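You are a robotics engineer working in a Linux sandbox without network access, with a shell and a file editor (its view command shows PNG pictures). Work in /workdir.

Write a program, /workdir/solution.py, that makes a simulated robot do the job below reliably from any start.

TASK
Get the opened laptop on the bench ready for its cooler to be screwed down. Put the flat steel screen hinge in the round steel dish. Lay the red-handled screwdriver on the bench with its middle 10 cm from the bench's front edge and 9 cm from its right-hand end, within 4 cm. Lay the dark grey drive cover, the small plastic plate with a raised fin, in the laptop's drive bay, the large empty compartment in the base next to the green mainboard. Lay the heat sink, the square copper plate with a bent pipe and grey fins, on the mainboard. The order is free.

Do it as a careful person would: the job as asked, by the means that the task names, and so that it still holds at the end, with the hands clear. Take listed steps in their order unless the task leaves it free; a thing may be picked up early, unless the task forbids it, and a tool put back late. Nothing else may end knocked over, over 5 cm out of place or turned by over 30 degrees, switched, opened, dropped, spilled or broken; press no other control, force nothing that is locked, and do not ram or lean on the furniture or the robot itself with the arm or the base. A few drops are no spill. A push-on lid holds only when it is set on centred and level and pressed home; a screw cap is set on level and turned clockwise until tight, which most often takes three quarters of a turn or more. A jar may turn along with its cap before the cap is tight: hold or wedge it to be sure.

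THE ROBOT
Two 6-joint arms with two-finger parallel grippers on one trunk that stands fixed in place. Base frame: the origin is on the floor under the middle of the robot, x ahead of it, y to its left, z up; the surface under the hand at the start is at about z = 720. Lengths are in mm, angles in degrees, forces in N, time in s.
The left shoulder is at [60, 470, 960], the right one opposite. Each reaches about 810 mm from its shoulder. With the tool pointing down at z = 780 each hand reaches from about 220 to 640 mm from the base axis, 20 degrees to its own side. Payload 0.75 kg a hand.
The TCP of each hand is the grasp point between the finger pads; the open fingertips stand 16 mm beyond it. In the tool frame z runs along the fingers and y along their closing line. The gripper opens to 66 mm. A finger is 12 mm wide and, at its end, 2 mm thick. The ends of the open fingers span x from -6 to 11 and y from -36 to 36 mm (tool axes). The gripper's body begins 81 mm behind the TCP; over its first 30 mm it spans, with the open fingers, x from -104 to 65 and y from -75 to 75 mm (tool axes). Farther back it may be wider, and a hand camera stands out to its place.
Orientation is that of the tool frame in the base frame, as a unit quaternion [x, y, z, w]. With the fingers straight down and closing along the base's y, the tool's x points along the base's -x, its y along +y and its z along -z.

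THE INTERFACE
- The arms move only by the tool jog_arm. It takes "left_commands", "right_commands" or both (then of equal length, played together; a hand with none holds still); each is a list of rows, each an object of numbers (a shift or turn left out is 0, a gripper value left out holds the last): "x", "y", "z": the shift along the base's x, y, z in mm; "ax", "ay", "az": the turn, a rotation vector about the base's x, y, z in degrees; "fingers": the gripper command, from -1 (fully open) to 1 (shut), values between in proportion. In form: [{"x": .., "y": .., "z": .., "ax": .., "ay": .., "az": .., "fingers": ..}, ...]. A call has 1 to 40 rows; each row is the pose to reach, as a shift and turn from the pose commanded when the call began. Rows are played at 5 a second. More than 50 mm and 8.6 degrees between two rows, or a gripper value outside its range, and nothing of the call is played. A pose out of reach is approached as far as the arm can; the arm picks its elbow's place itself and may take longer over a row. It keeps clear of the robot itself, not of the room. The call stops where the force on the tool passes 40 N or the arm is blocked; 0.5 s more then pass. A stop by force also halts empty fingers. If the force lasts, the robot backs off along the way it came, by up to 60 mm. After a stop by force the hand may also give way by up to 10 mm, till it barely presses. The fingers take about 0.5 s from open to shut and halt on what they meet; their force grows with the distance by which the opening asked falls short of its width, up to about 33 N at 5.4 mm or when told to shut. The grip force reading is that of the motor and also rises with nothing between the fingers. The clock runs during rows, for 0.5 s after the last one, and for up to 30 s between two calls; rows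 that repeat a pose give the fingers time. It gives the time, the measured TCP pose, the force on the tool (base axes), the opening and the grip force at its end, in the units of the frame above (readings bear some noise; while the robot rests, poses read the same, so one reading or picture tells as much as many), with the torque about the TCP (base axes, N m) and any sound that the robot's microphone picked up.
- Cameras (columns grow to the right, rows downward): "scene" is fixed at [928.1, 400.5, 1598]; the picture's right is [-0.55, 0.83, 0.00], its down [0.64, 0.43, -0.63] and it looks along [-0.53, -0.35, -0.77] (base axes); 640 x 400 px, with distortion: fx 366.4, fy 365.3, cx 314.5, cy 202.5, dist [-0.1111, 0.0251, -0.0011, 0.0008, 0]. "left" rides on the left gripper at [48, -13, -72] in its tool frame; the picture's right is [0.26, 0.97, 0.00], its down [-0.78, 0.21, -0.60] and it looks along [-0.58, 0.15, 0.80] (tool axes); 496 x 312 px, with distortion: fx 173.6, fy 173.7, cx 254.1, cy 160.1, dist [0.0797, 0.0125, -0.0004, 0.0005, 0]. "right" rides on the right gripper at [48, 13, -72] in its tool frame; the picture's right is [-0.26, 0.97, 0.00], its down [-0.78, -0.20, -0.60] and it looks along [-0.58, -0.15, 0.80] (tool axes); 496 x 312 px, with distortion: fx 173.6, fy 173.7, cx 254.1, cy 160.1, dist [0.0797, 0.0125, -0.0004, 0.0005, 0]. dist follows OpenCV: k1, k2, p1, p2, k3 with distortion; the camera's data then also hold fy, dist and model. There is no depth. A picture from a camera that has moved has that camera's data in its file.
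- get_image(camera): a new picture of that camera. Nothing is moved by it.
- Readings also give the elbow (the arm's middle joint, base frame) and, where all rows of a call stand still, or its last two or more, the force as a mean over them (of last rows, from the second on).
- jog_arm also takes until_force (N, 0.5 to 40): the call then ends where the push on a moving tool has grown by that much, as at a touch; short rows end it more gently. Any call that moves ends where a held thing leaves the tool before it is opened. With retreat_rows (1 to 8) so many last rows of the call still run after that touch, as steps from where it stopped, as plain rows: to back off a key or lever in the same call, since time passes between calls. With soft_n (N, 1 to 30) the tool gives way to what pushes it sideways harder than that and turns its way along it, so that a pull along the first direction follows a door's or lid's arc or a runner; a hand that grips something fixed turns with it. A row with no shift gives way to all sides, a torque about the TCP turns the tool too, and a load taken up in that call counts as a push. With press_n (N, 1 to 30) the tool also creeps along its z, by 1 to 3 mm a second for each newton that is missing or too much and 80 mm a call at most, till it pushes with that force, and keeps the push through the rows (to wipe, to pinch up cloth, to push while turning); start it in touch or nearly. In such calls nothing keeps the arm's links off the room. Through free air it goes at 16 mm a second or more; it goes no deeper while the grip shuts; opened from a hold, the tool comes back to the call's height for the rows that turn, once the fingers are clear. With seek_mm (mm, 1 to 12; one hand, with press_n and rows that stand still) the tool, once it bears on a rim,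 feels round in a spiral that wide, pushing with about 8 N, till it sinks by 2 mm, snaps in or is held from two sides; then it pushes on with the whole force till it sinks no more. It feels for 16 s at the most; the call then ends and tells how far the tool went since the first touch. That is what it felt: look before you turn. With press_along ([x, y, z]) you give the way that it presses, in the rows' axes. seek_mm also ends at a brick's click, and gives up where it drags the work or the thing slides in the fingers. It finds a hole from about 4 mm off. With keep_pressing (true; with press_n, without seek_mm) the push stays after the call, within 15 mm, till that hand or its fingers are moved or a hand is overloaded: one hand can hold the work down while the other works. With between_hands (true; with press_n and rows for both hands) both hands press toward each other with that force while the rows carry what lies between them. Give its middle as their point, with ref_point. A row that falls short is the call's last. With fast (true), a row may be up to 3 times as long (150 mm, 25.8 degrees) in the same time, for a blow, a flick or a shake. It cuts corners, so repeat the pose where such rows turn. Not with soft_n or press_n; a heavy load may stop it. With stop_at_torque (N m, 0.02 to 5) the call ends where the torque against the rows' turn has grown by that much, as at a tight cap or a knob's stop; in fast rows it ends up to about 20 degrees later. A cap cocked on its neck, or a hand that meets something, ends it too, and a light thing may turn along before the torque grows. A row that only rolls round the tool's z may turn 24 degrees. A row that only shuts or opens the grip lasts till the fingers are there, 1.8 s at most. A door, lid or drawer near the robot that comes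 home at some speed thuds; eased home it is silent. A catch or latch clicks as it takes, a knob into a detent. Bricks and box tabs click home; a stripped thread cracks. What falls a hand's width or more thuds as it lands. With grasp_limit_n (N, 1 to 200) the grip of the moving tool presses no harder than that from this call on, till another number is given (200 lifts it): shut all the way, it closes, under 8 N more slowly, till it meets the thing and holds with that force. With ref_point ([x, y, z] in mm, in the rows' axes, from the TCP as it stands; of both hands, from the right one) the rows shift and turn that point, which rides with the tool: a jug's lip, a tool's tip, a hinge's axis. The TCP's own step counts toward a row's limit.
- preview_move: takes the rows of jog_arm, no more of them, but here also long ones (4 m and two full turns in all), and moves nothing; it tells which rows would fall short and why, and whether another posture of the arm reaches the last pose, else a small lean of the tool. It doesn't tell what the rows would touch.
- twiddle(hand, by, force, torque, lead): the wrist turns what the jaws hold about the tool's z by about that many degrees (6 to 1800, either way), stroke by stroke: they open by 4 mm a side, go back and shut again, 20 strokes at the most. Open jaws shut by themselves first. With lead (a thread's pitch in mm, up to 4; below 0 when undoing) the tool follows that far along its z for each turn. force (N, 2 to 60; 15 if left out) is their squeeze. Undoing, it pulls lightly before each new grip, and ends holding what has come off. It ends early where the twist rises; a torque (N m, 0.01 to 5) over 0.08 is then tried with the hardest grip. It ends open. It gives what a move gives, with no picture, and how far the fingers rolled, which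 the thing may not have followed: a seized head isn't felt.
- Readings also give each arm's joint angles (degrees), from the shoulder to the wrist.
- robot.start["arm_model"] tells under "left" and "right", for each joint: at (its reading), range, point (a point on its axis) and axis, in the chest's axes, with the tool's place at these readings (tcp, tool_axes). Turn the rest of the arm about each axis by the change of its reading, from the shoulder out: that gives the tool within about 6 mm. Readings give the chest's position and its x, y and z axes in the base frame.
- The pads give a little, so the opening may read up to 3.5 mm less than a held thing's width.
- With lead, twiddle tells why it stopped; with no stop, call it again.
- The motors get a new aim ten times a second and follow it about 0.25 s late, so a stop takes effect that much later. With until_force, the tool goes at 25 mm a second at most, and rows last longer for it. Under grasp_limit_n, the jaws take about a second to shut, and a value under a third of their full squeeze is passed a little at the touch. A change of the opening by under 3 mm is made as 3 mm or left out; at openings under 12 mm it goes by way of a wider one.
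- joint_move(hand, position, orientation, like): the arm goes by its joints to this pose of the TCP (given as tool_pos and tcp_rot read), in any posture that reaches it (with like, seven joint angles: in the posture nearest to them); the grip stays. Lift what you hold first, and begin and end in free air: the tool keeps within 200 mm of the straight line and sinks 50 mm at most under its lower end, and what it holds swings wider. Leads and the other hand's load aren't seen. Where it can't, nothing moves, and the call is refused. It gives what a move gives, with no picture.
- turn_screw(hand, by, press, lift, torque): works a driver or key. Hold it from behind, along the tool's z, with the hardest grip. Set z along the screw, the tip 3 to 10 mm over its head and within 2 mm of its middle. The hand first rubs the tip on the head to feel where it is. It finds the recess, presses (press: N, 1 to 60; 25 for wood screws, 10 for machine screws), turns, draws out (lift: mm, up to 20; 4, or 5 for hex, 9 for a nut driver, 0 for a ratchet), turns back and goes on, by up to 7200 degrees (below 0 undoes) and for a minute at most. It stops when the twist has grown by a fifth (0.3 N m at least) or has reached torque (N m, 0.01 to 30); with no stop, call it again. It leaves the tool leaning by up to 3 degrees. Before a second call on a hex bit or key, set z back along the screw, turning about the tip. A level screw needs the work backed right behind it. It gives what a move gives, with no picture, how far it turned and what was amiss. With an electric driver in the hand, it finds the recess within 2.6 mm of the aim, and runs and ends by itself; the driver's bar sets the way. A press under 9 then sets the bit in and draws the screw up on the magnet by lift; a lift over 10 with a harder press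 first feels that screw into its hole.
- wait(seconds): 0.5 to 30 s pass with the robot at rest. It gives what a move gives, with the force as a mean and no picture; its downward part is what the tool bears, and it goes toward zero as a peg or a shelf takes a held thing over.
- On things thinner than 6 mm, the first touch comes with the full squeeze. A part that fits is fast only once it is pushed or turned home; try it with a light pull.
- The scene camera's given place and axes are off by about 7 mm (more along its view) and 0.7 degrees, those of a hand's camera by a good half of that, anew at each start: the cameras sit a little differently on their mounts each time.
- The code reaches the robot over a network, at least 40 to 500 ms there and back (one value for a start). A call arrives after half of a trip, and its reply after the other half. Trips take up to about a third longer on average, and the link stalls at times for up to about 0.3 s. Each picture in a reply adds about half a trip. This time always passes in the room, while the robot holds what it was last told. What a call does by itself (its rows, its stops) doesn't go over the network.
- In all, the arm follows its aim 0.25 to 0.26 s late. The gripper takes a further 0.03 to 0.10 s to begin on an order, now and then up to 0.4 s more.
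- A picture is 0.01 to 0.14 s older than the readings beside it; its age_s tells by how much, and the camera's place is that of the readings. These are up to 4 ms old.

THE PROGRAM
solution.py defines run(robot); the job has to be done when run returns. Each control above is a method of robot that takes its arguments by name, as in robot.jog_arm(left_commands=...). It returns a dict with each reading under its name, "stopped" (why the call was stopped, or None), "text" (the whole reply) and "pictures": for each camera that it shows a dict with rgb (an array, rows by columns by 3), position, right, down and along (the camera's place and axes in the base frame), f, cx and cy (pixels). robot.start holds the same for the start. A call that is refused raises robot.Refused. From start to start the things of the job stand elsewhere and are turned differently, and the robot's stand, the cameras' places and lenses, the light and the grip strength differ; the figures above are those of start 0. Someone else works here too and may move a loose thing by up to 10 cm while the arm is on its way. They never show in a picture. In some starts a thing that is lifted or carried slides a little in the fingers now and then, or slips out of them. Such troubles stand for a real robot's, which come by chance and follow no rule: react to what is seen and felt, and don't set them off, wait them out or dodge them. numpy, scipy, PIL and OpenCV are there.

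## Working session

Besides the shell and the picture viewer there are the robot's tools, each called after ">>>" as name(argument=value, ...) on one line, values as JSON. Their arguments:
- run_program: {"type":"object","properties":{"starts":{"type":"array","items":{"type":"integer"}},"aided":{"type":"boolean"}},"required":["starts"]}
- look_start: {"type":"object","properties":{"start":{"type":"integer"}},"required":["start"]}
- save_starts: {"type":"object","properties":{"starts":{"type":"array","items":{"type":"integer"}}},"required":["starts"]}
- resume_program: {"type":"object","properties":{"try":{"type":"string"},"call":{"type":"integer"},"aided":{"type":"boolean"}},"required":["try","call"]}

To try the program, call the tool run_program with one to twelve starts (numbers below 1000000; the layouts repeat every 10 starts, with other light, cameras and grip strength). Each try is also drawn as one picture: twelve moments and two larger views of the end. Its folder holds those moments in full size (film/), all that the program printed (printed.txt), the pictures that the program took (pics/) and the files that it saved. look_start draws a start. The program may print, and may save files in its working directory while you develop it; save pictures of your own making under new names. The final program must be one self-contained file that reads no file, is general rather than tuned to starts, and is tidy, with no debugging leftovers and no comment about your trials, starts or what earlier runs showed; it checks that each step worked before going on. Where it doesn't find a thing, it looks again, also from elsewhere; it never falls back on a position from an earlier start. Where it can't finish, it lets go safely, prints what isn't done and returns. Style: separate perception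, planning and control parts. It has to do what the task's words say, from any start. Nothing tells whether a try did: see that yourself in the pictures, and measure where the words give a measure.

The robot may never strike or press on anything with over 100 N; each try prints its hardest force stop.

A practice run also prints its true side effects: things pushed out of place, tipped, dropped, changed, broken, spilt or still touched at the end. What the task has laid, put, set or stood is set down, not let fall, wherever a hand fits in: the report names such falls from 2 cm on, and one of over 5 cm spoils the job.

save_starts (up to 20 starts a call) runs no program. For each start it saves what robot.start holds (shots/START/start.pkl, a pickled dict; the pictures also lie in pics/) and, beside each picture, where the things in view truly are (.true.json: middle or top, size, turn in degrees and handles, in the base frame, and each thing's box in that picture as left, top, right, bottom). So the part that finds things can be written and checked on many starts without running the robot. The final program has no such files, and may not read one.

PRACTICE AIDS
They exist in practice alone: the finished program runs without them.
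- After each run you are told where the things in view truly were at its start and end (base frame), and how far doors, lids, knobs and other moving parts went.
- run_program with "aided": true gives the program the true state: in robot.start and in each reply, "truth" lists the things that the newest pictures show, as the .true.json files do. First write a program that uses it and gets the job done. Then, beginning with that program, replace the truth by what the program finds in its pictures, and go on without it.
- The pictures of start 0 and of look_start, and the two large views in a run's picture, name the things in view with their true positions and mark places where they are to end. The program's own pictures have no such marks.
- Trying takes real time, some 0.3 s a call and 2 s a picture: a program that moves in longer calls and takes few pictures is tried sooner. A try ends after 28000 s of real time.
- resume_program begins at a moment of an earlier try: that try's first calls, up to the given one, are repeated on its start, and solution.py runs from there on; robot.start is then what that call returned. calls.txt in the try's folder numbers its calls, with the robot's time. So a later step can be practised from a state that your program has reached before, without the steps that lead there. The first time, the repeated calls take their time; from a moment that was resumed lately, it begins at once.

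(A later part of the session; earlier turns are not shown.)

```bash
cd /workdir/src; cat 35_eyes*
```

```text
# ======================================================================================
# Perception: what the job asks of the cameras
# ======================================================================================

WORKSPACE = flat_pose(450, 50, 0)  # the middle of what both hands reach
BESIDE_LAPTOP = {"left": (30, 350, 0), "right": (30, -350, 0)}


class Eyes:
    """Takes pictures with their cameras' places put right, and finds things in them."""

    def __init__(self, link, chains):
        self.link, self.board = link, BoardFinder()
        shots = link.start["pictures"]
        self.given_mounts = {hand: inverse(link.tool(hand)) @ camera_frame(shots[hand])
                             for hand in HANDS}
        self.calibration = Calibration(chains, self.given_mounts, None)
        self.room = Room(None)
        self.scene_laptop = None

    def take(self, camera):
        return self.link.call("get_image", camera=camera)["pictures"][camera]

    def laptop_in(self, shots):
        """The laptop's rough pose by the shot that shows its board best, or None."""
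        matches = [self.board.outline_match(Picture(shot), WORKSPACE, 300, np.arange(-24, 25, 2))
                   for shot in shots]
        place, share = max(matches, key=lambda match: match[1])
        return place if share > 0.45 else None

    def find_laptop(self, camera):
        """Finds the laptop roughly with a camera; tells whether it did."""
        self.room.laptop = self.calibration.laptop = self.laptop_in([self.take(camera)])
        return self.room.laptop is not None

    def align_scene(self, shots):
        """Notes where the scene camera sees the laptop."""
        seen = self.laptop_in(shots)
        self.scene_laptop = self.room.laptop if seen is None else seen

    def scene_picture(self, shot=None):
        """A picture of the scene camera, whose place is put right by where it saw the laptop."""
        picture = Picture(shot or self.take("scene"))
        picture.frame = self.calibration.laptop @ inverse(self.scene_laptop) @ picture.frame
        picture.hide(LAPTOP_LID.on(self.room.laptop).corners, 0)
        return picture

    def hand_picture(self, hand):
        data = self.take(hand)
        tool = camera_frame(data) @ inverse(self.given_mounts[hand])
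        joints = self.calibration.chains[hand].solve(tool, self.link.joints(hand))[0][0]
        return self.place_picture(Picture(data, hand, joints))

    def place_picture(self, picture):
        """Gives a hand's picture its calibrated place and masks the fingers."""
        picture.frame = self.calibration.camera(picture.hand, picture.joints)
        picture.clear[:] = 1
        self.hide_fingers(picture, self.calibration.tool(picture.hand, picture.joints),
                          self.link.opening(picture.hand))
        picture.hide(LAPTOP_LID.on(self.room.laptop).corners, 0)
        return picture

    @staticmethod
    def hide_fingers(picture, tool, opening):
        for part in both_fingers(FINGER, opening) + both_fingers(KNUCKLE, opening):
            picture.hide(transform(tool, part))

    def field_of_view(self, hand):
        """A picture in the tool's frame that tells what the camera sees past open fingers."""
        picture = Picture(self.link.start["pictures"][hand])
        picture.frame = self.calibration.mount(hand)
        self.hide_fingers(picture, np.eye(4), FULL_OPENING)
        return picture

    def calibrate(self, pictures):
        """Learns from the newest of a hand's views of the mainboard; tells whether it showed."""
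        picture = pictures[-1]
        if len(pictures) in (2, 4, 7):
            self.calibration.see_fingers(picture.hand, pictures)
        landmarks = self.board.measure(self.place_picture(picture), self.calibration.laptop)
        if landmarks is not None:
            self.calibration.add_view(picture, *landmarks)
            self.room.laptop = self.calibration.laptop
        return landmarks is not None

    def follow_laptop(self, picture):
        """Brings the laptop's place up to date where the mainboard shows."""
        first = self.room.laptop
        landmarks = self.board.measure(picture, first)
        if landmarks is not None:
            def misses(change):
                points = transform(first @ flat_pose(*change, 0), landmarks[0])
                return (picture.project(points) - landmarks[1]).ravel()

            self.room.laptop = first @ flat_pose(*least_squares(misses, np.zeros(3)).x, 0)

    def find_bench(self, near, others):
        """Finds the bench's front right corner; tells whether both edges were clear.

        All pictures give the front edge's direction, those near the corner its place.
        """
        laptop = self.calibration.laptop
        for picture in near + others:
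            self.place_picture(picture)
        # The front edge runs somewhere between the robot and the laptop.
        low, high = ROBOT_SLAB.size[0] / 2 - laptop[0, 3], -LAPTOP_BASE.size[0] / 2
        front, front_score = find_edge(near + others, laptop @ pose(((low + high) / 2, -200, 0)),
                                       (high - low) / 2, 400, np.arange(-6, 6.1, 0.5))
        end, end_score = find_edge(near, front @ flat_pose(180, -300, 90, 0), 300, 170)
        corner = find_edge(near, end @ flat_pose(110, 180, -90, 0), 10, 110)[0]
        if min(front_score, end_score) < 0.38:
            return False
        self.room.bench = corner @ pose((0, -110, 0))
        return True

    def surface_view(self, thing, picture, height):
        """The picture as it counts for a thing at this height: on the bench, only the bench."""
        if height > 0:
            return picture
        others = [body for other, place in self.room.places.items() if other is not thing
                  and (thing, other) != (DISH, HINGE) for body in other.bodies(place)]
        return picture.without([LAPTOP_BASE.on(self.room.laptop).corners, *others])

    def candidates(self, thing, picture, centre, reach):
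        """Sightings of a thing that lies flat on any surface within reach of a point."""
        def is_possible(points):
            is_sharp = picture.sharpness(points) * thing.grain > 0.75
            return is_sharp & self.room.may_lie(thing, points)

        grid = plane_grid(pose(centre), reach, reach, 5)
        grid = grid[is_possible(grid)]
        heights, found = self.room.heights(grid, thing), []
        for height in np.unique(heights):
            low, high = grid[heights == height, :2].min(0), grid[heights == height, :2].max(0)
            middle = flat_pose(*(low + high) / 2, 0, BENCH_Z + height)
            area = plane_grid(middle, *(high - low) / 2 + 5, thing.grain)
            allowed = is_possible(area) & (self.room.heights(area, thing) == height)
            view = self.surface_view(thing, picture, height)
            found += [refine_flat(look, view, place) for look in thing.looks
                      for place in search_flat(look, view, area, allowed)]
        return [self.without_luck(seen) for seen in found]

    def without_luck(self, seen):
        luck = seen.look.luck if self.room.is_on_laptop(seen.place) else 0
        return replace(seen, quality=seen.quality - luck)

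    def recheck(self, thing, picture):
        """The sighting of a thing at its noted place."""
        place = self.room.places[thing]
        if not self.room.is_askew(thing):
            picture = self.surface_view(thing, picture, self.room.heights(place[:3, 3], thing))
        return best_of(refine_flat(look, picture, place) for look in thing.looks)

    def find(self, thing, picture, centre, reach=130):
        """Notes and returns a thing's place near a point, or None; the noted one is favoured."""
        noted = [self.recheck(thing, picture)] if thing in self.room.places else []
        found = [replace(seen, quality=seen.quality + 0.05) for seen in noted if seen.counts(0.85)]
        if not any(seen.counts(1.3) or self.room.is_askew(thing) for seen in found):
            found += filter(Sighting.counts, self.candidates(thing, picture, centre, reach))
        if not found:
            return None
        self.room.places[thing] = best_of(found).place
        return self.room.places[thing]

    def askew_sighting(self, thing, pictures, centre, reach, coarseness):
        """The best sighting in all these pictures of a thing near a point, which may lie tilted."""
        grain = coarseness * thing.grain
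        area = plane_grid(flat_pose(*centre[:2], 0, BENCH_Z + 15), reach, reach, grain)
        found = [refine_tilted(look, pictures, place, 0.8) for look in thing.looks
                 for place in search_tilted(replace(look, grain=grain), pictures, area)]
        return best_of(self.without_luck(refine_tilted(seen.look, pictures, seen.place, 0.5))
                       for seen in ranked(map(self.without_luck, found))[:3])

    def is_gone(self, thing, picture):
        """Tells whether a picture shows a thing's noted place without it."""
        seen = self.recheck(thing, picture)
        is_there = seen.quality > 0.42 and apart(seen.place, self.room.places[thing]) < 10
        return seen.share > 0.35 and not is_there

    def guesses(self, thing, pictures, strictness=0.88):
        """Places beside the laptop where pictures from afar may show the thing, the best first."""
        base = LAPTOP_BASE.on(self.room.laptop).corners
        sides = transform(self.room.laptop, list(BESIDE_LAPTOP.values()))
        found = [seen for picture in pictures for side in sides
                 for seen in self.candidates(thing, picture.without([base]), side, 200)]
        return [seen.place for seen in ranked(found) if seen.counts(strictness)]
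```

```bash
cd /workdir/src; cat 00_head.py 10_geometry.py 20_shapes.py 21_things.py 22_room.py
```

```text
"""Get the opened laptop ready for its cooler.

The hinge goes into the dish, the screwdriver to its place near the bench's corner, the drive
cover into the drive bay and the heat sink onto the mainboard.

Both arms are first calibrated on the mainboard. Each thing is then found by its outline, moved,
and looked at again, until all four are seen at their places.

Parts of this file: geometry, shapes of the things, perception, planning, control, the job.
Lengths are in mm and angles in degrees; a pose is a 4 x 4 matrix in the base frame.
"""
import copy
from contextlib import suppress
from dataclasses import astuple, dataclass, replace
from functools import cache, cached_property
from typing import NamedTuple

import cv2
import numpy as np
from scipy.optimize import least_squares
from scipy.spatial.transform import Rotation

HANDS = ("left", "right")
BENCH_Z = 720.0
HOVER = 50.0  # how high over its grasp or goal the hand stops to look
FINGER_GAP = 9.0  # the room on each side of a thing between the fingers that go round it


# ======================================================================================
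# Geometry
# ======================================================================================

def pose(position=(0, 0, 0), turn=(0, 0, 0)):
    """The pose with this position and rotation vector; rows of them give as many poses."""
    position, turn = np.broadcast_arrays(position, turn)
    result = np.tile(np.eye(4), turn.shape[:-1] + (1, 1))
    result[..., :3, :3] = Rotation.from_rotvec(np.radians(turn)).as_matrix()
    result[..., :3, 3] = position
    return result


def flat_pose(x, y, yaw, z=BENCH_Z):
    return pose((x, y, z), (0, 0, yaw))


def yaw_turns(step):
    """Turns about the upright, all the way round in such steps."""
    return pose(turn=np.outer(np.arange(0, 360, step), (0, 0, 1)))


def shifted(base, shift):
    """The pose moved along the base's axes."""
    return pose(shift) @ base


def raised(base, height):
    return shifted(base, (0, 0, height))


def levelled(frame, z):
    """The pose laid flat at this height."""
    return flat_pose(*frame[:2, 3], yaw_of(frame), z)


def apart(first, second):
    """How far two poses are from each other, seen from above."""
    return norm(first[..., :2, 3] - second[..., :2, 3])


def is_near(first, second):
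    return apart(first, second) < 10 and abs(yaw_of(inverse(first) @ second)) < 10


def tilt_of(frame):
    return np.degrees(np.arccos(np.clip(frame[2, 2], -1, 1)))


def inverse(poses):
    return np.linalg.inv(poses)


def transform(frame, points):
    """The points in the base frame; with many frames, one set of points for each."""
    origin = frame[:3, 3] if frame.ndim == 2 else frame[:, None, :3, 3]
    return np.asarray(points, float) @ np.swapaxes(frame[..., :3, :3], -1, -2) + origin


def turn_of(poses):
    return Rotation.from_matrix(poses[..., :3, :3]).as_rotvec(degrees=True)


def yaw_of(poses):
    return np.degrees(np.arctan2(poses[..., 1, 0], poses[..., 0, 0]))


def wrap(angle):
    return (angle + 180) % 360 - 180


def norm(vectors):
    return np.linalg.norm(vectors, axis=-1)


def at_height(points, z):
    """Points of the plane as points in space."""
    points = np.asarray(points, float)
    return np.concatenate([points, np.broadcast_to(z, points.shape[:-1])[..., None]], -1)


def tool_down(position, yaw=0.0, lean=0.0, roll=0.0):
    """A tool pose with the fingers down; lean tips them away from the hand's camera."""
    about_x, about_y, about_z = (np.multiply.outer(angle, axis)
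                                 for angle, axis in zip((roll, 180 - lean, yaw), np.eye(3)))
    return pose(position, about_z) @ pose(turn=about_x) @ pose(turn=about_y)


class Chain:
    """The kinematics of one arm, for many postures at once."""

    MOVING = [0, 1, 3, 4, 5, 6]

    def __init__(self, model, chest):
        self.home = np.array(model["at"])[self.MOVING]
        self.limits = np.array(model["range"])[self.MOVING]
        self.points = np.array(model["point"])[self.MOVING] + chest
        axes = np.array(model["axis"])[self.MOVING]
        self.axes = axes / norm(axes)[:, None]
        self.cross = np.cross(np.eye(3), self.axes[:, None])
        self.tool = pose(np.add(model["tcp"], chest))
        self.tool[:3, :3] = Rotation.from_matrix(np.transpose(model["tool_axes"])).as_matrix()

    def links(self, joints):
        """The tool's poses, and a point and the direction of each joint's axis."""
        angles = np.radians(np.atleast_2d(joints) - self.home)[..., None, None]
        steps = np.zeros(angles.shape[:2] + (4, 4))
        turns = (np.eye(3) + np.sin(angles) * self.cross
                 + (1 - np.cos(angles)) * (self.cross @ self.cross))
        steps[..., :3, :3] = turns
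        steps[..., :3, 3] = self.points - (turns @ self.points[..., None])[..., 0]
        steps[..., 3, 3] = 1
        for joint in range(1, 6):
            steps[:, joint] = steps[:, joint - 1] @ steps[:, joint]
        points = (steps[..., :3, :3] @ self.points[..., None])[..., 0] + steps[..., :3, 3]
        axes = (steps[..., :3, :3] @ self.axes[..., None])[..., 0]
        return steps[:, 5] @ self.tool, points, axes

    def forward(self, joints):
        tools = self.links(joints)[0]
        return tools[0] if np.ndim(joints) == 1 else tools

    def solve(self, targets, seed, free=np.ones(6, bool), lever=200.0):
        """The joint angles nearest to the seed for these poses, and what they miss them by.

        Only the free joints move; a turn counts as much as the shift it makes at the lever's end.
        """
        targets = np.reshape(targets, (-1, 4, 4))
        joints = np.broadcast_to(seed, (len(targets), 6)).astype(float)
        for _ in range(25):
            tools, points, axes = self.links(joints)
            twist = np.radians(turn_of(targets @ inverse(tools)))
            error = np.hstack([targets[:, :3, 3] - tools[:, :3, 3], lever * twist])
            if norm(error).max() < 0.01:
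                break
            speeds = np.cross(axes, tools[:, None, :3, 3] - points)
            rates = np.concatenate([speeds, lever * axes], 2) * free[:, None]
            normal = rates @ rates.transpose(0, 2, 1) + 20 * np.eye(6)
            step = np.degrees(np.linalg.solve(normal, rates @ error[..., None])[..., 0])
            joints = joints + step / np.maximum(1, np.abs(step).max(1, keepdims=True) / 25)
        return joints, norm(error)

    def posture(self, targets):
        """The same, in the arm's usual posture with the elbow up and the fingers down."""
        targets = np.reshape(targets, (-1, 4, 4))
        seeds = np.tile(self.home, (len(targets), 1))
        bearings = [np.degrees(np.arctan2(*(place - self.points[0]).T[1::-1]))
                    for place in (targets[:, :3, 3], self.tool[:3, 3])]
        seeds[:, 0] += (bearings[0] - bearings[1]) * np.sign(self.axes[0, 2])
        seeds[:, 5] += yaw_of(targets @ inverse(self.forward(seeds))) * np.sign(self.axes[5, 2])
        joints, misses = self.solve(targets, seeds)
        return wrap(joints), misses

    def line(self, start, end, step):
        """Postures on the way: the TCP goes straight and eases in, while the hand turns."""
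        first, last = self.forward([start, end])[:, :3, 3]
        steps = max(norm(last - first) / step, np.abs(end - start).max() / 7)
        count = max(int(1.25 * steps) + 1, 4)
        shares = np.arange(1, count + 1)[:, None] / count
        shares = (shares + np.sin(shares * np.pi / 2) ** 2) / 2
        seeds = start + shares * (end - start)
        poses = self.forward(seeds)
        poses[:, :3, 3] = first + shares * (last - first)
        return self.solve(poses, seeds)[0]


def combinations(*choices):
    """For each of the choices, its value in every combination of them."""
    return [grid.ravel() for grid in np.meshgrid(*choices)]


def convex_order(points):
    """The indices of the corners of these points' hull in the plane, anticlockwise."""
    return cv2.convexHull(np.float32(points), returnPoints=False)[:, 0]


def rectangle(x, y, size_x, size_y):
    return np.array([(-1, -1), (1, -1), (1, 1), (-1, 1)]) * (size_x / 2, size_y / 2) + (x, y)


def circle(radius, count=24):
    angles = np.linspace(0, 2 * np.pi, count, endpoint=False)
    return radius * np.stack([np.cos(angles), np.sin(angles)], -1)


def plane_grid(frame, half_x, half_y, step):
    """Points on the frame's xy plane: rows follow its x and columns its y."""
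    counts = int(half_x / step), int(half_y / step)
    xs, ys = (np.arange(-count, count + 1) * step for count in counts)
    return transform(frame, at_height(np.stack(np.meshgrid(xs, ys, indexing="ij"), -1), 0.0))


def prism(outline, bottom, top):
    return np.vstack([at_height(outline, bottom), at_height(outline, top)])


def rod(start, end, radius, end_radius=None):
    """A round bar that is not upright."""
    side = np.cross(np.subtract(end, start), (0, 0, 1))
    up = np.cross(side, np.subtract(end, start))
    ring = circle(1, 8) @ np.array([side / norm(side), up / norm(up)])
    return np.vstack([start + radius * ring, end + (end_radius or radius) * ring])


@dataclass
class Block:
    """A box about its frame's origin, with its sides pushed out by the rounding."""
    frame: np.ndarray
    size: tuple
    rounding: float = 0.0

    def on(self, base):
        return Block(base @ self.frame, self.size, self.rounding)

    @property
    def corners(self):
        x, y, z = self.size
        return transform(self.frame, prism(rectangle(0, 0, x, y), -z / 2, z / 2))

    def beside(self, points):
        """The distance from the sides alone; below zero over, under or in the block."""
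        local = transform(inverse(self.frame), points)
        beyond = np.abs(local[..., :2]) - np.divide(self.size[:2], 2)
        return norm(np.maximum(beyond, 0)) + np.minimum(beyond.max(-1), 0) - self.rounding

    def distance(self, points, hollow=False):
        """The distance from the block; if it is hollow, from its thin side walls."""
        flat = np.abs(self.beside(points)) if hollow else self.beside(points)
        up = np.abs((points - self.frame[:3, 3]) @ self.frame[:3, 2]) - self.size[2] / 2
        depth = np.minimum(np.maximum(flat, up), 0)
        return np.hypot(np.maximum(flat, 0), np.maximum(up, 0)) + depth


# ======================================================================================
# Shapes of the things
# ======================================================================================

# The laptop's frame lies on the bench under the middle of its base, x towards the screen.
LAPTOP_BASE = Block(pose((0, 0, 12)), (251, 340, 24))
LAPTOP_LID = Block(pose((190, 0, 110), (0, 34, 0)), (14, 344, 228))
BAY = Block(pose((-18, 98, 13)), (96, 116, 20))
START_BUTTON = Block(pose((55, -19, 18)), (14, 14, 8))
BOARD_Z, BAY_Z = 15.5, 3.0
BOARD_OUTLINE = np.array([
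    (68, 61), (64.2, -30), (57, -87.5), (47.5, -95), (43.5, -107.5), (47.5, -121.2), (57.5, -128),
    (58.2, -148.2), (25, -149.5), (24.5, -163), (14, -163), (14, -153), (-105, -153), (-105, -163),
    (-121, -163), (-121, -54), (-56.2, -50.8), (-39.5, -31.2), (-38, 29), (30.5, 29.5), (32, 40),
    (41.2, 42), (43, 61)])
SOCKET_OUTLINE = np.array([
    (4.7, -88), (4.7, -140), (-4.7, -140), (-8.8, -134.2), (-26.5, -134.2), (-30.5, -140),
    (-40, -140), (-40, -88), (-30.5, -88), (-26.5, -94.2), (-8.8, -94.2), (-4.7, -88)])
SOCKET_WINDOW = (-17.9, -113.9, 22.2, 24.5)
STEEL_STRIP = (90, 50.6, 42, 161)
# Landmarks: x, y and height above the board, and for the dark patches their size.
DARK_PATCHES = np.array([
    (38.6, -9.7, 0.2, 12, 12), (3.5, 8, 0.3, 14.5, 14), (-23.8, -11.9, 0.5, 6, 20),
    (-25.6, -38.5, 0.3, 6, 6), (-40.7, -58, 0.2, 7, 18), (20.5, -30, 0.2, 6.5, 5),
    (46.7, -66.1, 0, 6, 6), (36.7, -138, -0.5, 7, 7), (50.8, -142.3, -0.7, 5.5, 5.5),
    (-44.4, -132.1, 0, 8, 6), (-77.7, -70, 0.3, 8.5, 9), (-95.4, -139.9, 0, 10, 9),
    (56.4, 32.2, 0.3, 6, 6), (91.2, 121.5, 1.3, 9.5, 10), (104.8, 67.8, 0.6, 3.5, 8.5),
    (73.9, 56.5, 0.7, 2.5, 7.5)])
COPPER_RINGS = np.array([
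    (49.4, 50.2, 0.2), (-50.7, -84, -0.2), (-113.9, -59.9, 0.1), (-111.6, -155.8, -0.6)])
SCREW_BOSSES = np.array([
    (38.2, 163.3, -1.2), (48.4, 105.5, -1.8), (-110.2, 147.2, -0.6), (-110, 82.1, -1.1),
    (-114.2, 24.2, -1.6)])
SOCKET_HOLES = np.array([
    (-0.2, -88, 0.7), (-0.2, -139.9, 0.4), (-35.5, -88, 0.8), (-35.5, -140, 0.4)])

# The bench's frame lies at its front right corner; behind its front strip it is not free.
BENCH_FIXTURES = (Block(pose((381, 16, 90)), (40, 40, 180)),
                  Block(pose((383, 881, 90)), (40, 40, 180)),
                  Block(pose((545, 745, 35)), (310, 290, 70)))
ROBOT_SLAB = Block(pose((0, 0, 813)), (370, 1220, 42))


class Tint(NamedTuple):
    """How much each step across a part's outline counts, and the limits of its colour."""
    redder: float = 0.0
    darker: float = 0.0
    brighter: float = 0.0
    bluer: float = 0.0
    least_red: float = -9.0
    most_red: float = 9.0
    lightest: float = -9.0
    darkest: float = 9.0
    least_blue: float = -30.0
    most_blue: float = 30.0


RED, COPPER = Tint(redder=0.7, least_red=0.6), Tint(redder=2, brighter=0.7, least_red=0.25)
DARK, GREY = Tint(darker=1), Tint(redder=1, darker=1.5, lightest=0.3)
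NEUTRAL = Tint(least_red=-0.4, most_red=0.6, darkest=2.6, least_blue=-2.8, most_blue=1.5)
STEEL = Tint(darker=2, brighter=2, least_red=-0.4, darkest=2)
PLASTIC = NEUTRAL._replace(darker=1.3, bluer=0.9, lightest=0.2, darkest=3.5,
                           least_blue=-0.5, most_blue=1.8)
PALE_LEAF = NEUTRAL._replace(darker=1.2, brighter=1.2, bluer=-1.2, least_blue=-1.4, most_blue=0.7)
WARM_LEAF = NEUTRAL._replace(brighter=0.8, bluer=-1.2, most_blue=-0.5)
BARREL = NEUTRAL._replace(darker=1, bluer=-0.8, lightest=0.6, darkest=9, least_blue=-5, most_blue=0)


@dataclass
class Part:
    """A convex body, its tint, and how much its outline counts."""
    corners: np.ndarray
    tint: Tint
    weight: float = 1.0


@dataclass
class Grip:
    """Where the fingertips go in a thing's frame, the tool's yaw, and the thing's width there.

    On letting go the fingers open by the gap on each side. Finesse tells how badly the grip
    bears a tool that is rolled or twisted.
    """
    point: tuple
    yaw: float
    width: float
    gap: float = FINGER_GAP
    is_round: bool = False
    finesse: float = 1.0
    cost: float = 0.0

    @property
    def loose(self):
        return self.width + 2 * self.gap


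@dataclass(eq=False)
class Thing:
    """Parts in a frame that lies under the thing's middle, and what helps to find them.

    Luck is what a match of the outline gains by chance among the laptop's parts. Grain is the step
    of a search, which tries tilts up to the steepest, and a hand's camera looks from the viewing
    distance. The window is a patch that shows where its outlines overlap, as a floor does through a
    rim. The face is a grid of points of one even tone. The underside is a second look.
    """
    name: str
    parts: list
    grips: tuple = ()
    luck: float = 0.0
    grain: float = 3.0
    viewing: float = 220.0
    steepest: int = 30
    window: tuple = ()
    face: np.ndarray = None
    underside: "Thing" = None
    is_round: bool = False

    @property
    def looks(self):
        return (self, self.underside) if self.underside else (self,)

    @cached_property
    def corners(self):
        return np.vstack([part.corners for part in self.parts])

    def bodies(self, place):
        return [transform(place, part.corners) for part in self.parts]

    @cached_property
    def block(self):
        low, high = self.corners.min(0), self.corners.max(0)
        if self.is_round:
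            return Block(pose((low + high) / 2), (0, 0, high[2]), high[0])
        return Block(pose((low + high) / 2), tuple(high - low))


def hinge():
    warm_leaf = ([(32.7, 15), (21.7, -22.4), (10.8, -12.7), (13.6, 1.2), (17.6, 6.5), (27.3, 14.4)],
                 [(17.6, 6.5), (13.6, 1.2), (4.8, 3.8), (5.8, 7.3)])
    pale_leaf = ([(-0.1, 21.8), (-0.1, 11.3), (-12.9, 9.6), (-19.5, 16.5), (-13.9, 21.8)],
                 [(-12.9, 9.6), (-14.8, -1.8), (-25.8, -1.8), (-27.9, 8.5), (-19.5, 16.5)],
                 [(-19.5, 16.5), (-21, 8.5), (-32.9, 8.5), (-32.9, 16.5)])
    parts = [Part(rod((2.8, 22.2, 3.6), (2.8, 12, 3.6), 3.1), BARREL, 4),
             Part(rod((2.8, 12, 3.6), (2.8, 4.1, 3.6), 1.8), PALE_LEAF),
             *(Part(prism(piece, 0.5, 1.7), WARM_LEAF) for piece in warm_leaf),
             *(Part(prism(piece, 0.5, 1.7), PALE_LEAF) for piece in pale_leaf)]
    thing = Thing("hinge", parts, (Grip((2, 13.1, 2), 0, 18.3, finesse=3),), luck=0.08, grain=1.5,
                  viewing=175, steepest=70)
    over = pose((5.6, 0, 7.2), (0, 180, 0))
    turned = [replace(part, corners=transform(over, part.corners)) for part in parts]
    return replace(thing, underside=replace(thing, parts=turned))


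def drive_cover():
    foot, flange = rectangle(-8.8, -31, 81.3, 3), rectangle(6, -28.3, 88, 8.5)
    parts = [Part(prism(rectangle(-8.8, 0, 81.3, 65), 0, 2.5), PLASTIC),
             Part(np.vstack([at_height(foot, 0), prism(flange, 23, 26)]), PLASTIC)]
    face = plane_grid(pose((-9, 0, 2.5)), 35, 25, 5)
    grips = tuple(Grip((x, -28.3, 11), 0, 8.5, cost=cost)
                  for x, cost in ((-3, 0), (-33, 6), (22, 6)))
    return Thing("drive cover", parts, grips, face=face)


def heat_sink():
    bends = at_height([(-9, -34), (21, -33.5), (34, -31), (42, -25.5), (46.5, -15), (48.5, 3)], 3.5)
    parts = [Part(prism(rectangle(-31.5, -34.5, 45, 45), 0, 5), COPPER),
             Part(prism(rectangle(49, 30, 28, 54), 0, 12), GREY)]
    parts += [Part(rod(start, end, 3.2), COPPER) for start, end in zip(bends, bends[1:])]
    grips = (Grip((49, 14, 1.5), 90, 28), Grip((-22, -34.5, -1), 0, 45, cost=15),
             Grip((15, -33.5, -1), 0, 6.4, is_round=True, cost=15))
    return Thing("heat sink", parts, grips)


def screwdriver():
    sections = [(0.5, 6), (6, 7.5), (18, 5.3), (32, 9.3), (66, 9.3), (73, 5)]
    parts = [Part(rod((x0, 0, 9.3), (x1, 0, 9.3), r0, r1), RED)
             for (x0, r0), (x1, r1) in zip(sections, sections[1:])]
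    parts.append(Part(rod((-72, 0, 8), (0.5, 0, 9), 2), DARK))
    grips = tuple(Grip((x, 0, 0.5), 0, width, gap=5, is_round=True, cost=cost)
                  for x, width, cost in ((40, 18, 0), (60, 18, 8), (12, 13, 15), (-25, 4, 35)))
    return Thing("screwdriver", parts, grips)


DISH_FLOOR = 14.5


def screw_dish():
    def ring(radius, z):
        return at_height(circle(radius, 36), z)

    bowl = Part(np.vstack([ring(52, 0), ring(65, DISH_FLOOR), ring(74.5, 42)]), STEEL)
    window = [Part(ring(62.5, DISH_FLOOR), STEEL), Part(ring(70, 42), STEEL)]
    grips = tuple(Grip((x, y, 31), np.degrees(np.arctan2(y, x)) + 90, 5) for x, y in circle(71, 12))
    return Thing("dish", [bowl], grips, viewing=250, window=window, is_round=True)


HINGE, COVER, SINK = hinge(), drive_cover(), heat_sink()
SCREWDRIVER, DISH = screwdriver(), screw_dish()

# A finger in the tool's frame, with y counted from its pad.
FINGER = np.array([(-2.3, 0, 16), (-2.3, 2.7, 16), (7.3, 0, 16), (7.3, 2.7, 16), (-29.3, 7.5, -58),
                   (-17.3, 34.8, -58), (24.3, 7.5, -58), (22.3, 34.8, -58)])
KNUCKLE = rod((21.9, 6.6, -51.4), (21.9, 47.8, -51.4), 7)
FINGERTIP = np.array([2.5, 0, 16])
FULL_OPENING = 66.0


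def both_fingers(part, opening):
    return [(part + (0, opening / 2, 0)) * (1, side, 1) for side in (-1, 1)]


# Balls that cover the hand: the middle in the tool's frame, the radius, and the finger it rides on.
HAND_BALLS = np.array([
    (2.5, 2, 11, 5.5, 1), (1.5, 5, 0, 9, 1), (1, 9, -14, 13, 1), (0, 14, -32, 19, 1),
    (-2, 22, -55, 27, 1), (-1, 20, -87, 33, 0), (-14, 55, -90, 23, 0), (12, 55, -90, 23, 0),
    (50, 13, -80, 21, 0), (-60, 0, -115, 32, 0), (-92, 0, -115, 32, 0), (0, 0, -125, 36, 0),
    (0, 0, -165, 36, 0), (0, 0, -205, 40, 0)])
HAND_BALLS = np.unique(np.vstack([HAND_BALLS, HAND_BALLS * (1, -1, 1, 1, -1)]), axis=0)


class Room:
    """Where the laptop, the bench and the loose things are, as far as that is known."""

    def __init__(self, laptop):
        self.laptop, self.bench, self.dish_home, self.places = laptop, None, None, {}

    def heights(self, points, thing=None):
        """How high over the bench a thing lies whose middle is over these points."""
        heights = np.where(BAY.on(self.laptop).beside(points) < 0, BAY_Z,
                           BOARD_Z * (LAPTOP_BASE.on(self.laptop).beside(points) < 0))
        if thing is DISH or DISH not in self.places:
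            return heights
        return np.where(DISH.block.on(self.places[DISH]).beside(points) < -12, DISH_FLOOR, heights)

    def laid(self, thing, place):
        """The thing's pose, lying flat on what is under this one."""
        return levelled(place, BENCH_Z + self.heights(place[:3, 3], thing))

    def is_on_laptop(self, place):
        return LAPTOP_BASE.on(self.laptop).beside(place[:3, 3]) < 0

    def is_askew(self, thing):
        return tilt_of(self.places[thing]) > 0.01

    def may_lie(self, thing, points):
        """Tells over which points a thing's middle can be."""
        possible = np.ones(points.shape[:-1], bool)
        if self.bench is not None:
            possible = transform(inverse(self.bench), points)[..., :2].min(-1) > 0
        if thing is DISH:
            possible &= LAPTOP_BASE.on(self.laptop).beside(points) > 50
        return possible

    def fixed_blocks(self):
        """What the hands must never touch."""
        fixtures = [] if self.bench is None else [block.on(self.bench) for block in BENCH_FIXTURES]
        return [ROBOT_SLAB, LAPTOP_LID.on(self.laptop), START_BUTTON.on(self.laptop), *fixtures]

    def distances(self, points, without=None, hollow=False):
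        """How far points are from the fixed blocks, and from the low things but for one.

        If hollow, only the walls of the dish, the laptop's base and its bay count.
        """
        low = [thing.block.on(place).distance(points, hollow and thing is DISH)
               for thing, place in self.places.items() if thing is not without]
        low += [block.on(self.laptop).distance(points, hollow) for block in (LAPTOP_BASE, BAY)]
        fixed = [block.distance(points) for block in self.fixed_blocks()]
        return np.array([np.min(fixed, 0), np.min(low, 0)])
```

```bash
cd /workdir/src; cat 50_plan.py 51_tasks.py 60_arm.py
```

```text
# ======================================================================================
# Planning: poses and ways of one arm
# ======================================================================================

class Trouble(Exception):
    """A step that did not work out; the job looks again and tries anew."""


@dataclass
class Plan:
    """A way to move a thing to a goal.

    Reach and hold are the tool's poses in the thing's frame, before and after the fingers shut.
    """
    thing: Thing
    hand: str
    grip: Grip
    opening: float
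    reach: np.ndarray
    hold: np.ndarray
    goal: np.ndarray
    cost: float

    def fits(self, opening):
        """Whether shut fingers can hold the thing; the hinge may have tipped up between them."""
        return self.thing is HINGE if opening < 1.5 else abs(opening - self.grip.width) < 6.5


@cache
def ways_to_take(thing):
    """Grips, openings, reaches, holds and costs for the ways in which a hand can take a thing.

    The shutting fingers turn the thing till it lies flat on their pads, so a twist of the tool
    is lost, and so is a roll unless the thing is round.
    """
    index, flip, lean, roll, twist = combinations(
        range(len(thing.grips)), (0, 180), (-38, -26, -16, -8, 0, 8, 16, 26, 38),
        (-24, -14, -5, 0, 5, 14, 24), (0,) if thing.is_round else (-30, 0, 30))
    grips = [thing.grips[number] for number in index]
    tips, yaw, width, _, is_round, finesse, costs = map(np.array, zip(*map(astuple, grips)))
    tips = tips + np.outer(width / 2 * np.sin(np.radians(np.abs(roll))), (0, 0, 1))
    openings = np.minimum(width + 2 * FINGER_GAP + np.abs(twist) / 3, FULL_OPENING)
    reaches = tool_down(tips, yaw + flip + twist, lean, roll) @ pose(-FINGERTIP)
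    holds = tool_down(tips, yaw + flip, lean, roll * is_round) @ pose(-FINGERTIP)
    skew = (roll / np.where(is_round, 8, 3.5)) ** 2 + (roll / 13) ** 4 + (twist / 7) ** 2
    return grips, openings, reaches, holds, costs + (lean / 9) ** 2 + finesse * skew


class Planner:
    """Chooses poses and ways that one arm reaches with ease and that keep clear of the room."""

    EASY_LOW = np.array([-150, -95, 40, -70, 20, -163])
    EASY_HIGH = np.array([150, 60, 150, 70, 116, 163])
    SIGHT_LINE = np.array([-0.22, 0, 1]) / np.hypot(0.22, 1)
    BARRED = 1000.0
    # Detours: how much higher, how far past the laptop's middle at most, how far out from its lid.
    DETOURS = ((0, np.inf, 0), (25, np.inf, 0), (0, 0, 0), (25, -50, 0), (0, np.inf, 300),
               (25, 100, 320), (90, np.inf, 0), (90, -50, 0), (220, 0, 0))

    def __init__(self, hand, chain, room, field_of_view):
        self.hand, self.chain, self.room, self.field_of_view = hand, chain, room, field_of_view

    def clearances(self, tools, opening, thing=None, hollow=False):
        """For each pose, how far the hand stays from the fixed blocks and from the low things."""
        spread = np.multiply.outer(opening, (0, 0.5, 0))[..., None, :]
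        middles = transform(tools, HAND_BALLS[:, :3] + HAND_BALLS[:, 4:] * spread)
        return (self.room.distances(middles, thing, hollow) - HAND_BALLS[:, 3]).min(-1)

    def postures(self, tools, clearances, wanted):
        """Joint angles for these poses, and a cost for strain and for want of clearance."""
        joints, misses = self.chain.posture(tools)
        strain = np.maximum(self.EASY_LOW - joints, joints - self.EASY_HIGH).max(1).clip(0)
        barred = (misses > 1) | (strain > 8) | (clearances[0] < 0) | (clearances[1] < -20)
        tightness = (1 - clearances / [[wanted], [0.7 * wanted]]).clip(0)
        costs = 2 * strain + 25 * (tightness ** 2).sum(0) + 8 * (-clearances[1]).clip(0)
        return joints, costs + self.BARRED * barred

    def hidden(self, tools, points):
        """The share of these points that the hand's camera would not see."""
        return 1 - self.field_of_view.sample(transform(inverse(tools), points))[1].mean(-1)

    def view(self, start, points, distance, yaw=None, lean=10):
        """A posture from which the camera sees these points from about this far."""
        yaws, leans, rolls = combinations(
            np.arange(-165, 181, 15), (-20, -10, 0, 10, 20, 35), (-25, -12, 0, 12, 25))
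        tools = tool_down((0, 0, 0), yaws, leans, rolls)
        middle = (points.min(0) + points.max(0)) / 2
        eye = self.field_of_view.frame[:3, 3]
        tools[:, :3, 3] = middle - tools[:, :3, :3] @ (eye + distance * self.SIGHT_LINE)
        joints, costs = self.postures(tools, self.clearances(tools, FULL_OPENING), 50)
        sight = np.linspace(middle, transform(tools, [eye])[:, 0], 12, axis=1)
        screened = self.room.distances(sight)[0].min(1) < 5
        costs += 40 * (self.hidden(tools, points) + screened) + 0.3 * np.hypot(leans - lean, rolls)
        if yaw is None:
            costs += 0.05 * np.abs(joints - start).max(1)
        else:
            costs += 0.3 * np.abs(wrap(yaws - yaw))
        if costs.min() >= self.BARRED:
            raise Trouble(f"the {self.hand} hand has no place to look from")
        return joints[np.argmin(costs)]

    def at_place(self, thing, place, holds, openings):
        """Postures and their costs for a hand with its fingers round a thing that lies here."""
        tools = place @ holds
        clearances = self.clearances(tools, openings, thing, hollow=True)
        joints, costs = self.postures(tools, clearances, 25)
        spread = np.multiply.outer(openings, [(0, -0.5, 0), (0, 0.5, 0)])
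        tips = transform(tools, FINGERTIP + spread)
        sunk = (BENCH_Z + self.room.heights(tips, thing) - tips[..., 2]).max(1)
        return joints, costs + 3 * (sunk - 2).clip(0)

    def grasp(self, thing, place, goals, start, failed):
        """The easiest plan to move a thing to one of the goals, unlike the plans that failed."""
        grips, openings, reaches, holds, own_costs = ways_to_take(thing)
        loose = np.array([grip.loose for grip in grips])
        taking, costs = self.at_place(thing, place, reaches, openings)
        above = raised(place @ reaches, HOVER)
        costs += own_costs + 3 * (8 - self.clearances(above, FULL_OPENING, thing)[0]).clip(0)
        costs += 8 * self.hidden(above, transform(place, thing.corners))
        costs += 0.01 * np.abs(taking - start).max(1)
        for plan in failed:
            changes = inverse(plan.reach) @ reaches
            costs += 15 * (1 - norm(turn_of(changes)) / 40 - norm(changes[:, :3, 3]) / 40).clip(0)
        usable = np.argsort(costs)[:80]
        plans = []
        for goal, goal_cost in goals:
            laying, total = self.at_place(thing, goal, holds[usable], loose[usable])
            total += costs[usable] + goal_cost + 0.02 * np.abs(laying - taking[usable]).max(1)
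            best = usable[np.argmin(total)]
            plans.append(Plan(thing, self.hand, grips[best], openings[best], reaches[best],
                              holds[best], goal, total.min()))
        return min(plans, key=lambda plan: plan.cost)

    def clearance_on_way(self, tools, opening, plan):
        """The least clearance of the hand, and of what it holds by the plan, at these poses."""
        if plan is None:
            return self.clearances(tools, opening).min()
        load = transform(tools @ inverse(plan.hold), plan.thing.block.corners)
        return min(self.clearances(tools, opening, plan.thing).min(),
                   self.room.distances(load, plan.thing).min())

    def route(self, start, end, opening, plan=None):
        """The joint path to a posture: straight if that is clear, else higher or drawn back."""
        ends = self.chain.forward([start, end])
        wanted = min(20, self.clearance_on_way(ends, opening, plan) - 2)
        low, high = self.chain.limits.T
        best = (0, None)
        for stations in self.detours(start, end, ends):
            path = np.vstack([self.chain.line(*leg, 35) for leg in zip(stations, stations[1:])])
            fine = np.linspace(np.vstack([start, path[:-1]]), path, 4)[1:].reshape(-1, 6)
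            if (fine < low + 2).any() or (fine > high - 2).any():
                continue
            clearance = self.clearance_on_way(self.chain.forward(fine), opening, plan)
            if clearance >= wanted:
                return path
            best = max(best, (clearance, path), key=lambda pair: pair[0])
        if best[1] is None:
            raise Trouble(f"the {self.hand} hand has no clear way")
        return best[1]

    def detours(self, start, end, ends):
        """Lists of postures from the start to the end: straight, and then by each detour."""
        yield [start, end]
        front, middle = self.room.laptop[:2, 3]
        x, y, z = ends[:, :3, 3].T
        for rise, limit, side in self.DETOURS:
            aside = np.maximum(np.abs(y - middle), side * (x > front))
            stations = ends.copy()
            stations[:, 0, 3] = np.minimum(x, front + limit)
            stations[:, 1, 3] = middle + np.sign(y - middle) * aside
            stations[:, 2, 3] = np.maximum(z, min(z.max(), z.min() + 120) + rise)
            joints, misses = self.chain.solve(stations, np.array([start, end]))
            if misses.max() < 1:
                moved = norm(stations[:, :3, 3] - ends[:, :3, 3]) > 3
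                yield [start, *joints[moved], end]


# ======================================================================================
# Planning: where the things are to go
# ======================================================================================

class Task:
    """One thing to move: goals() lists poses with their costs, is_done() judges a place.

    Another task may have to prepare the goal. After a mishap the thing's pose is in doubt.
    """

    thing, wording = None, ""

    def __init__(self, room, preparation=None):
        self.room, self.preparation, self.failed_plans = room, preparation, []
        self.is_in_doubt = self.has_fallen = False


class HingeIntoDish(Task):
    thing, wording = HINGE, "the hinge is not in the dish"

    def goals(self):
        floor = raised(self.room.places[DISH], DISH_FLOOR)
        return [(place, 0) for place in floor @ yaw_turns(30)]

    def is_done(self, place):
        return DISH in self.room.places and apart(place, self.room.places[DISH]) < 45


class CoverIntoBay(Task):
    thing, wording = COVER, "the drive cover is not in the drive bay"

    def goals(self):
        # Off the middle, so that the finger outside the fin has room.
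        return [(self.room.laptop @ flat_pose(*BAY.frame[:2, 3], yaw, BAY_Z) @ pose((4, 6, 0)), 0)
                for yaw in (90, -90)]

    def is_done(self, place):
        plate = transform(place, COVER.parts[0].corners)
        return BAY.on(self.room.laptop).beside(plate).max() < 2


class SinkOntoBoard(Task):
    thing, wording = SINK, "the heat sink is not on the mainboard"

    def goals(self):
        # The plate goes over the socket and the fins onto the bare strip of board beside it.
        from_plate = pose(-SINK.parts[0].corners.mean(0) * (1, 1, 0))
        return [(self.room.laptop @ flat_pose(-18, -112, yaw, BOARD_Z) @ from_plate, abs(yaw - 48))
                for yaw in (43, 48, 53)]

    def is_done(self, place):
        plate, fins = (transform(inverse(self.room.laptop) @ place, part.corners.mean(0))
                       for part in SINK.parts[:2])
        board = BOARD_OUTLINE.astype(np.float32)
        return all(cv2.pointPolygonTest(board, (x, y), True) > 5 for x, y, _ in (plate, fins))


def screwdriver_spot(room):
    return room.bench @ pose((100, 90, 0))


def shifts_within(*radii):
    return at_height(np.vstack([(0, 0), *(circle(radius, 16) for radius in radii)]), 0)


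SCREWDRIVER_AXIS = at_height([(x, 0) for x in range(-72, 73, 12)], 9)
DISH_BERTH = 76.0  # from the dish's middle to the axis of a screwdriver that lies under its rim


class ScrewdriverToCorner(Task):
    """Its goals leave room for the dish where it is, and where it will have to end."""

    thing, wording = SCREWDRIVER, "the screwdriver is not at its place"

    def goals(self):
        spot, home = screwdriver_spot(self.room), self.room.dish_home[:3, 3]
        away = home - spot[:3, 3]
        last_dish = home + np.clip(DISH_BERTH - norm(away), 0, 32) * away / max(norm(away), 1e-6)
        turns = yaw_turns(15)
        places = (spot @ pose(shifts_within(8, 14, 18, 22, 26))[:, None] @ turns).reshape(-1, 4, 4)
        axes = transform(places, SCREWDRIVER_AXIS)
        clearance = self.room.distances(axes, SCREWDRIVER).min((0, 2)) - 9
        inside_edges = transform(inverse(self.room.bench), axes)[..., :2].min((1, 2))
        wants = 12 - clearance, 15 - inside_edges, DISH_BERTH - norm(axes - last_dish).min(1)
        costs = (apart(places, spot) / 7) ** 2 + 2 * np.maximum(wants, 0).sum(0)
        costs[clearance < 0] = np.inf
        best_shifts = np.argsort(costs.reshape(-1, len(turns)), axis=0)[:2]
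        chosen = (best_shifts * len(turns) + np.arange(len(turns))).T.ravel()
        return [(places[index], costs[index]) for index in chosen if np.isfinite(costs[index])]

    def is_done(self, place):
        return apart(place, screwdriver_spot(self.room)) < 31 and place[2, 3] < BENCH_Z + 5


class DishAside(Task):
    """The dish makes way for the hand that lays the screwdriver."""

    thing = DISH

    def goals(self):
        shifts = shifts_within(20, 35, 50, 65, 80, 95)
        places = shifted(self.room.dish_home, shifts)
        costs = norm(shifts) + 4 * (102 - apart(places, screwdriver_spot(self.room))).clip(0)
        costs += 0.9 * (125 - self.room.distances(places[:, :3, 3], DISH).min(0)).clip(0)
        return [(places[np.argmin(costs)], 0)]

    def is_done(self, place):
        return apart(place, screwdriver_spot(self.room)) > 86


class DishAtHome(Task):
    """The dish ends as near to where it first stood as the screwdriver allows."""

    thing, wording = DISH, "the dish is not back at its place"

    def goals(self):
        shifts = shifts_within(8, 16, 24, 30, 34, 38)
        places, costs = shifted(self.room.dish_home, shifts), norm(shifts)
        if SCREWDRIVER in self.room.places:
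            axis = transform(self.room.places[SCREWDRIVER], SCREWDRIVER_AXIS)
            costs += 3 * (DISH_BERTH - norm(places[:, None, :3, 3] - axis).min(1)).clip(0)
        return [(places[np.argmin(costs)], 0)]

    def is_done(self, place):
        return apart(place, self.room.dish_home) < 43


# ======================================================================================
# Control
# ======================================================================================

class Link:
    """The robot's calls, with its newest readings."""

    def __init__(self, robot):
        self.robot, self.start, self.readings = robot, robot.start, robot.start

    def call(self, name, **arguments):
        try:
            reply = getattr(self.robot, name)(**arguments)
        except self.robot.Refused as refusal:
            raise Trouble(f"{name} was refused: {refusal}") from refusal
        if "left_tool_pos" in reply:
            self.readings = reply
        return reply

    def tool(self, hand):
        frame = pose(self.readings[hand + "_tool_pos"])
        frame[:3, :3] = Rotation.from_quat(self.readings[hand + "_tcp_rot"]).as_matrix()
        return frame

    def joints(self, hand):
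        return np.array(self.readings[hand + "_joint angles"])[Chain.MOVING]

    def opening(self, hand):
        return self.readings[hand + "_gripper_width"]


class Arm:
    """Moves one hand to true poses; each joint's command leads by its sag and its play."""

    PLAY = np.array([0.15, 0.45, 0.45, 0.15, 0.24, 0.2])
    PLAY_PER_LEVER = np.array([0, 0.0011, 0, 0, 0, 0])
    SAG_PER_LEVER = 0.0024
    STILL = np.array([0.04, 0.05, 0.06, 0.12, 0.12, 0.3])
    LEAST_REVERSAL = np.array([0, 0.5, 1.5, 0, 0, 0])
    LONG_TRAVEL = 0.8

    def __init__(self, link, hand, calibration):
        self.link, self.hand, self.calibration = link, hand, calibration
        self.chain = calibration.chains[hand]
        self.rest = self.chain.posture(tool_down((240, self.chain.points[0, 1], 1000)))[0][0]
        self.lead = np.zeros(6)
        self.command = self.readings - self.sag_and_play(self.readings)[0]

    @property
    def readings(self):
        return self.link.joints(self.hand)

    @property
    def joints(self):
        return self.readings + self.calibration.offsets(self.hand)

    @property
    def tool(self):
        return self.chain.forward(self.joints)

    @property
    def opening(self):
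        return self.link.opening(self.hand)

    @property
    def is_empty(self):
        return self.opening < 0.4

    @property
    def push(self):
        return self.link.readings[self.hand + "_contact_force"][2]

    def miss(self, target):
        """Where the fingertips are, from where they would be at this pose."""
        return transform(self.tool, FINGERTIP) - transform(target, FINGERTIP)

    def sag_and_play(self, joints):
        tools, points, axes = self.chain.links(joints)
        hand = tools[0, :3, 3] - 100 * tools[0, :3, 2]
        levers = (np.cross(hand - points[0], (0, 0, -1)) * axes[0]).sum(1)
        return self.SAG_PER_LEVER * levers, self.PLAY + self.PLAY_PER_LEVER * np.abs(levers)

    def send(self, commands, opening):
        """Plays commanded postures as rows of one call."""
        commands = [self.command, *commands]
        tools = self.chain.forward(commands)
        sizes = np.maximum(norm(np.diff(tools[:, :3, 3], axis=0)) / 48,
                           norm(turn_of(tools[1:] @ inverse(tools[:-1]))) / 8.3)
        legs = zip(commands, commands[1:], sizes.astype(int) + 2)
        targets = self.chain.forward(np.vstack([np.linspace(*leg)[1:] for leg in legs]))
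        changes = np.hstack([targets[:, :3, 3] - tools[0, :3, 3],
                             turn_of(targets @ inverse(tools[0]))])
        rows = [dict(zip(("x", "y", "z", "ax", "ay", "az"), change)) for change in changes.tolist()]
        if opening is not None:
            for row in rows:
                row["fingers"] = float(np.clip(1 - 2 * opening / FULL_OPENING, -1, 1))
        reply = self.link.call("jog_arm", **{self.hand + "_commands": rows})
        if reply["stopped"]:
            self.command, self.lead = self.readings, np.zeros(6)
            raise Trouble(f"the {self.hand} hand {reply['stopped']}")
        self.command = commands[-1]

    def follow(self, path, opening=None):
        """Goes through a path of true postures."""
        offsets = self.calibration.offsets(self.hand)
        for part in np.array_split(path - offsets, (len(path) - 1) // 24 + 1):
            last, lead, travel, commands = self.readings, self.lead, np.zeros(6), []
            bias = self.command - (last + lead - self.sag_and_play(last)[0])
            for joints in part:
                sag, play = self.sag_and_play(joints)
                steps = np.where(np.abs(joints - last) > self.STILL, joints - last, 0)
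                last, travel = last + steps, np.where(steps * travel < 0, 0, travel) + steps
                anew = (steps != 0) & ((steps * lead <= 0) | (np.abs(travel) > self.LONG_TRAVEL))
                lead = np.where(anew, play * np.sign(steps), lead)
                commands.append(last + lead - sag + bias)
            self.send(commands, opening)
            # A joint that came some way has taken up its play; the others show it by their miss.
            lag = last - self.readings
            self.lead = lead + np.where(np.abs(travel) > self.LONG_TRAVEL, 0, lag)

    def move(self, target, step=15.0, opening=None):
        """Goes along a straight line to a pose that is near.

        Shoulder and elbow jump when they turn back, so the wrist does such small steps for them.
        """
        start = self.joints
        end = self.chain.solve(target, start)[0][0]
        free = ((end - start) * self.lead >= 0) | (np.abs(end - start) >= self.LEAST_REVERSAL)
        path = self.chain.line(start, end, step)
        if not free.all():
            ends, misses = self.chain.solve(target, start, free, lever=30)
            path = np.linspace(start, ends[0] if misses[0] < 1.2 else end, len(path) + 1)[1:]
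        self.follow(path, opening)

    def lower(self, target):
        """Goes down to a pose in short steps, till it is there or bears on something."""
        bearing = np.clip(self.push, 4, 9) + 5
        for _ in range(16):
            height = self.miss(target)[2]
            if height < 2.3 or self.push > bearing:
                break
            self.move(raised(target, max(height - 5, min(height - 1.5, 3))))

    def set_fingers(self, opening):
        """Opens or shuts the fingers while the joints go slack, so that the hand stops pushing."""
        self.send([self.command - self.lead] * 5, opening)
        self.lead = np.zeros(6)
```

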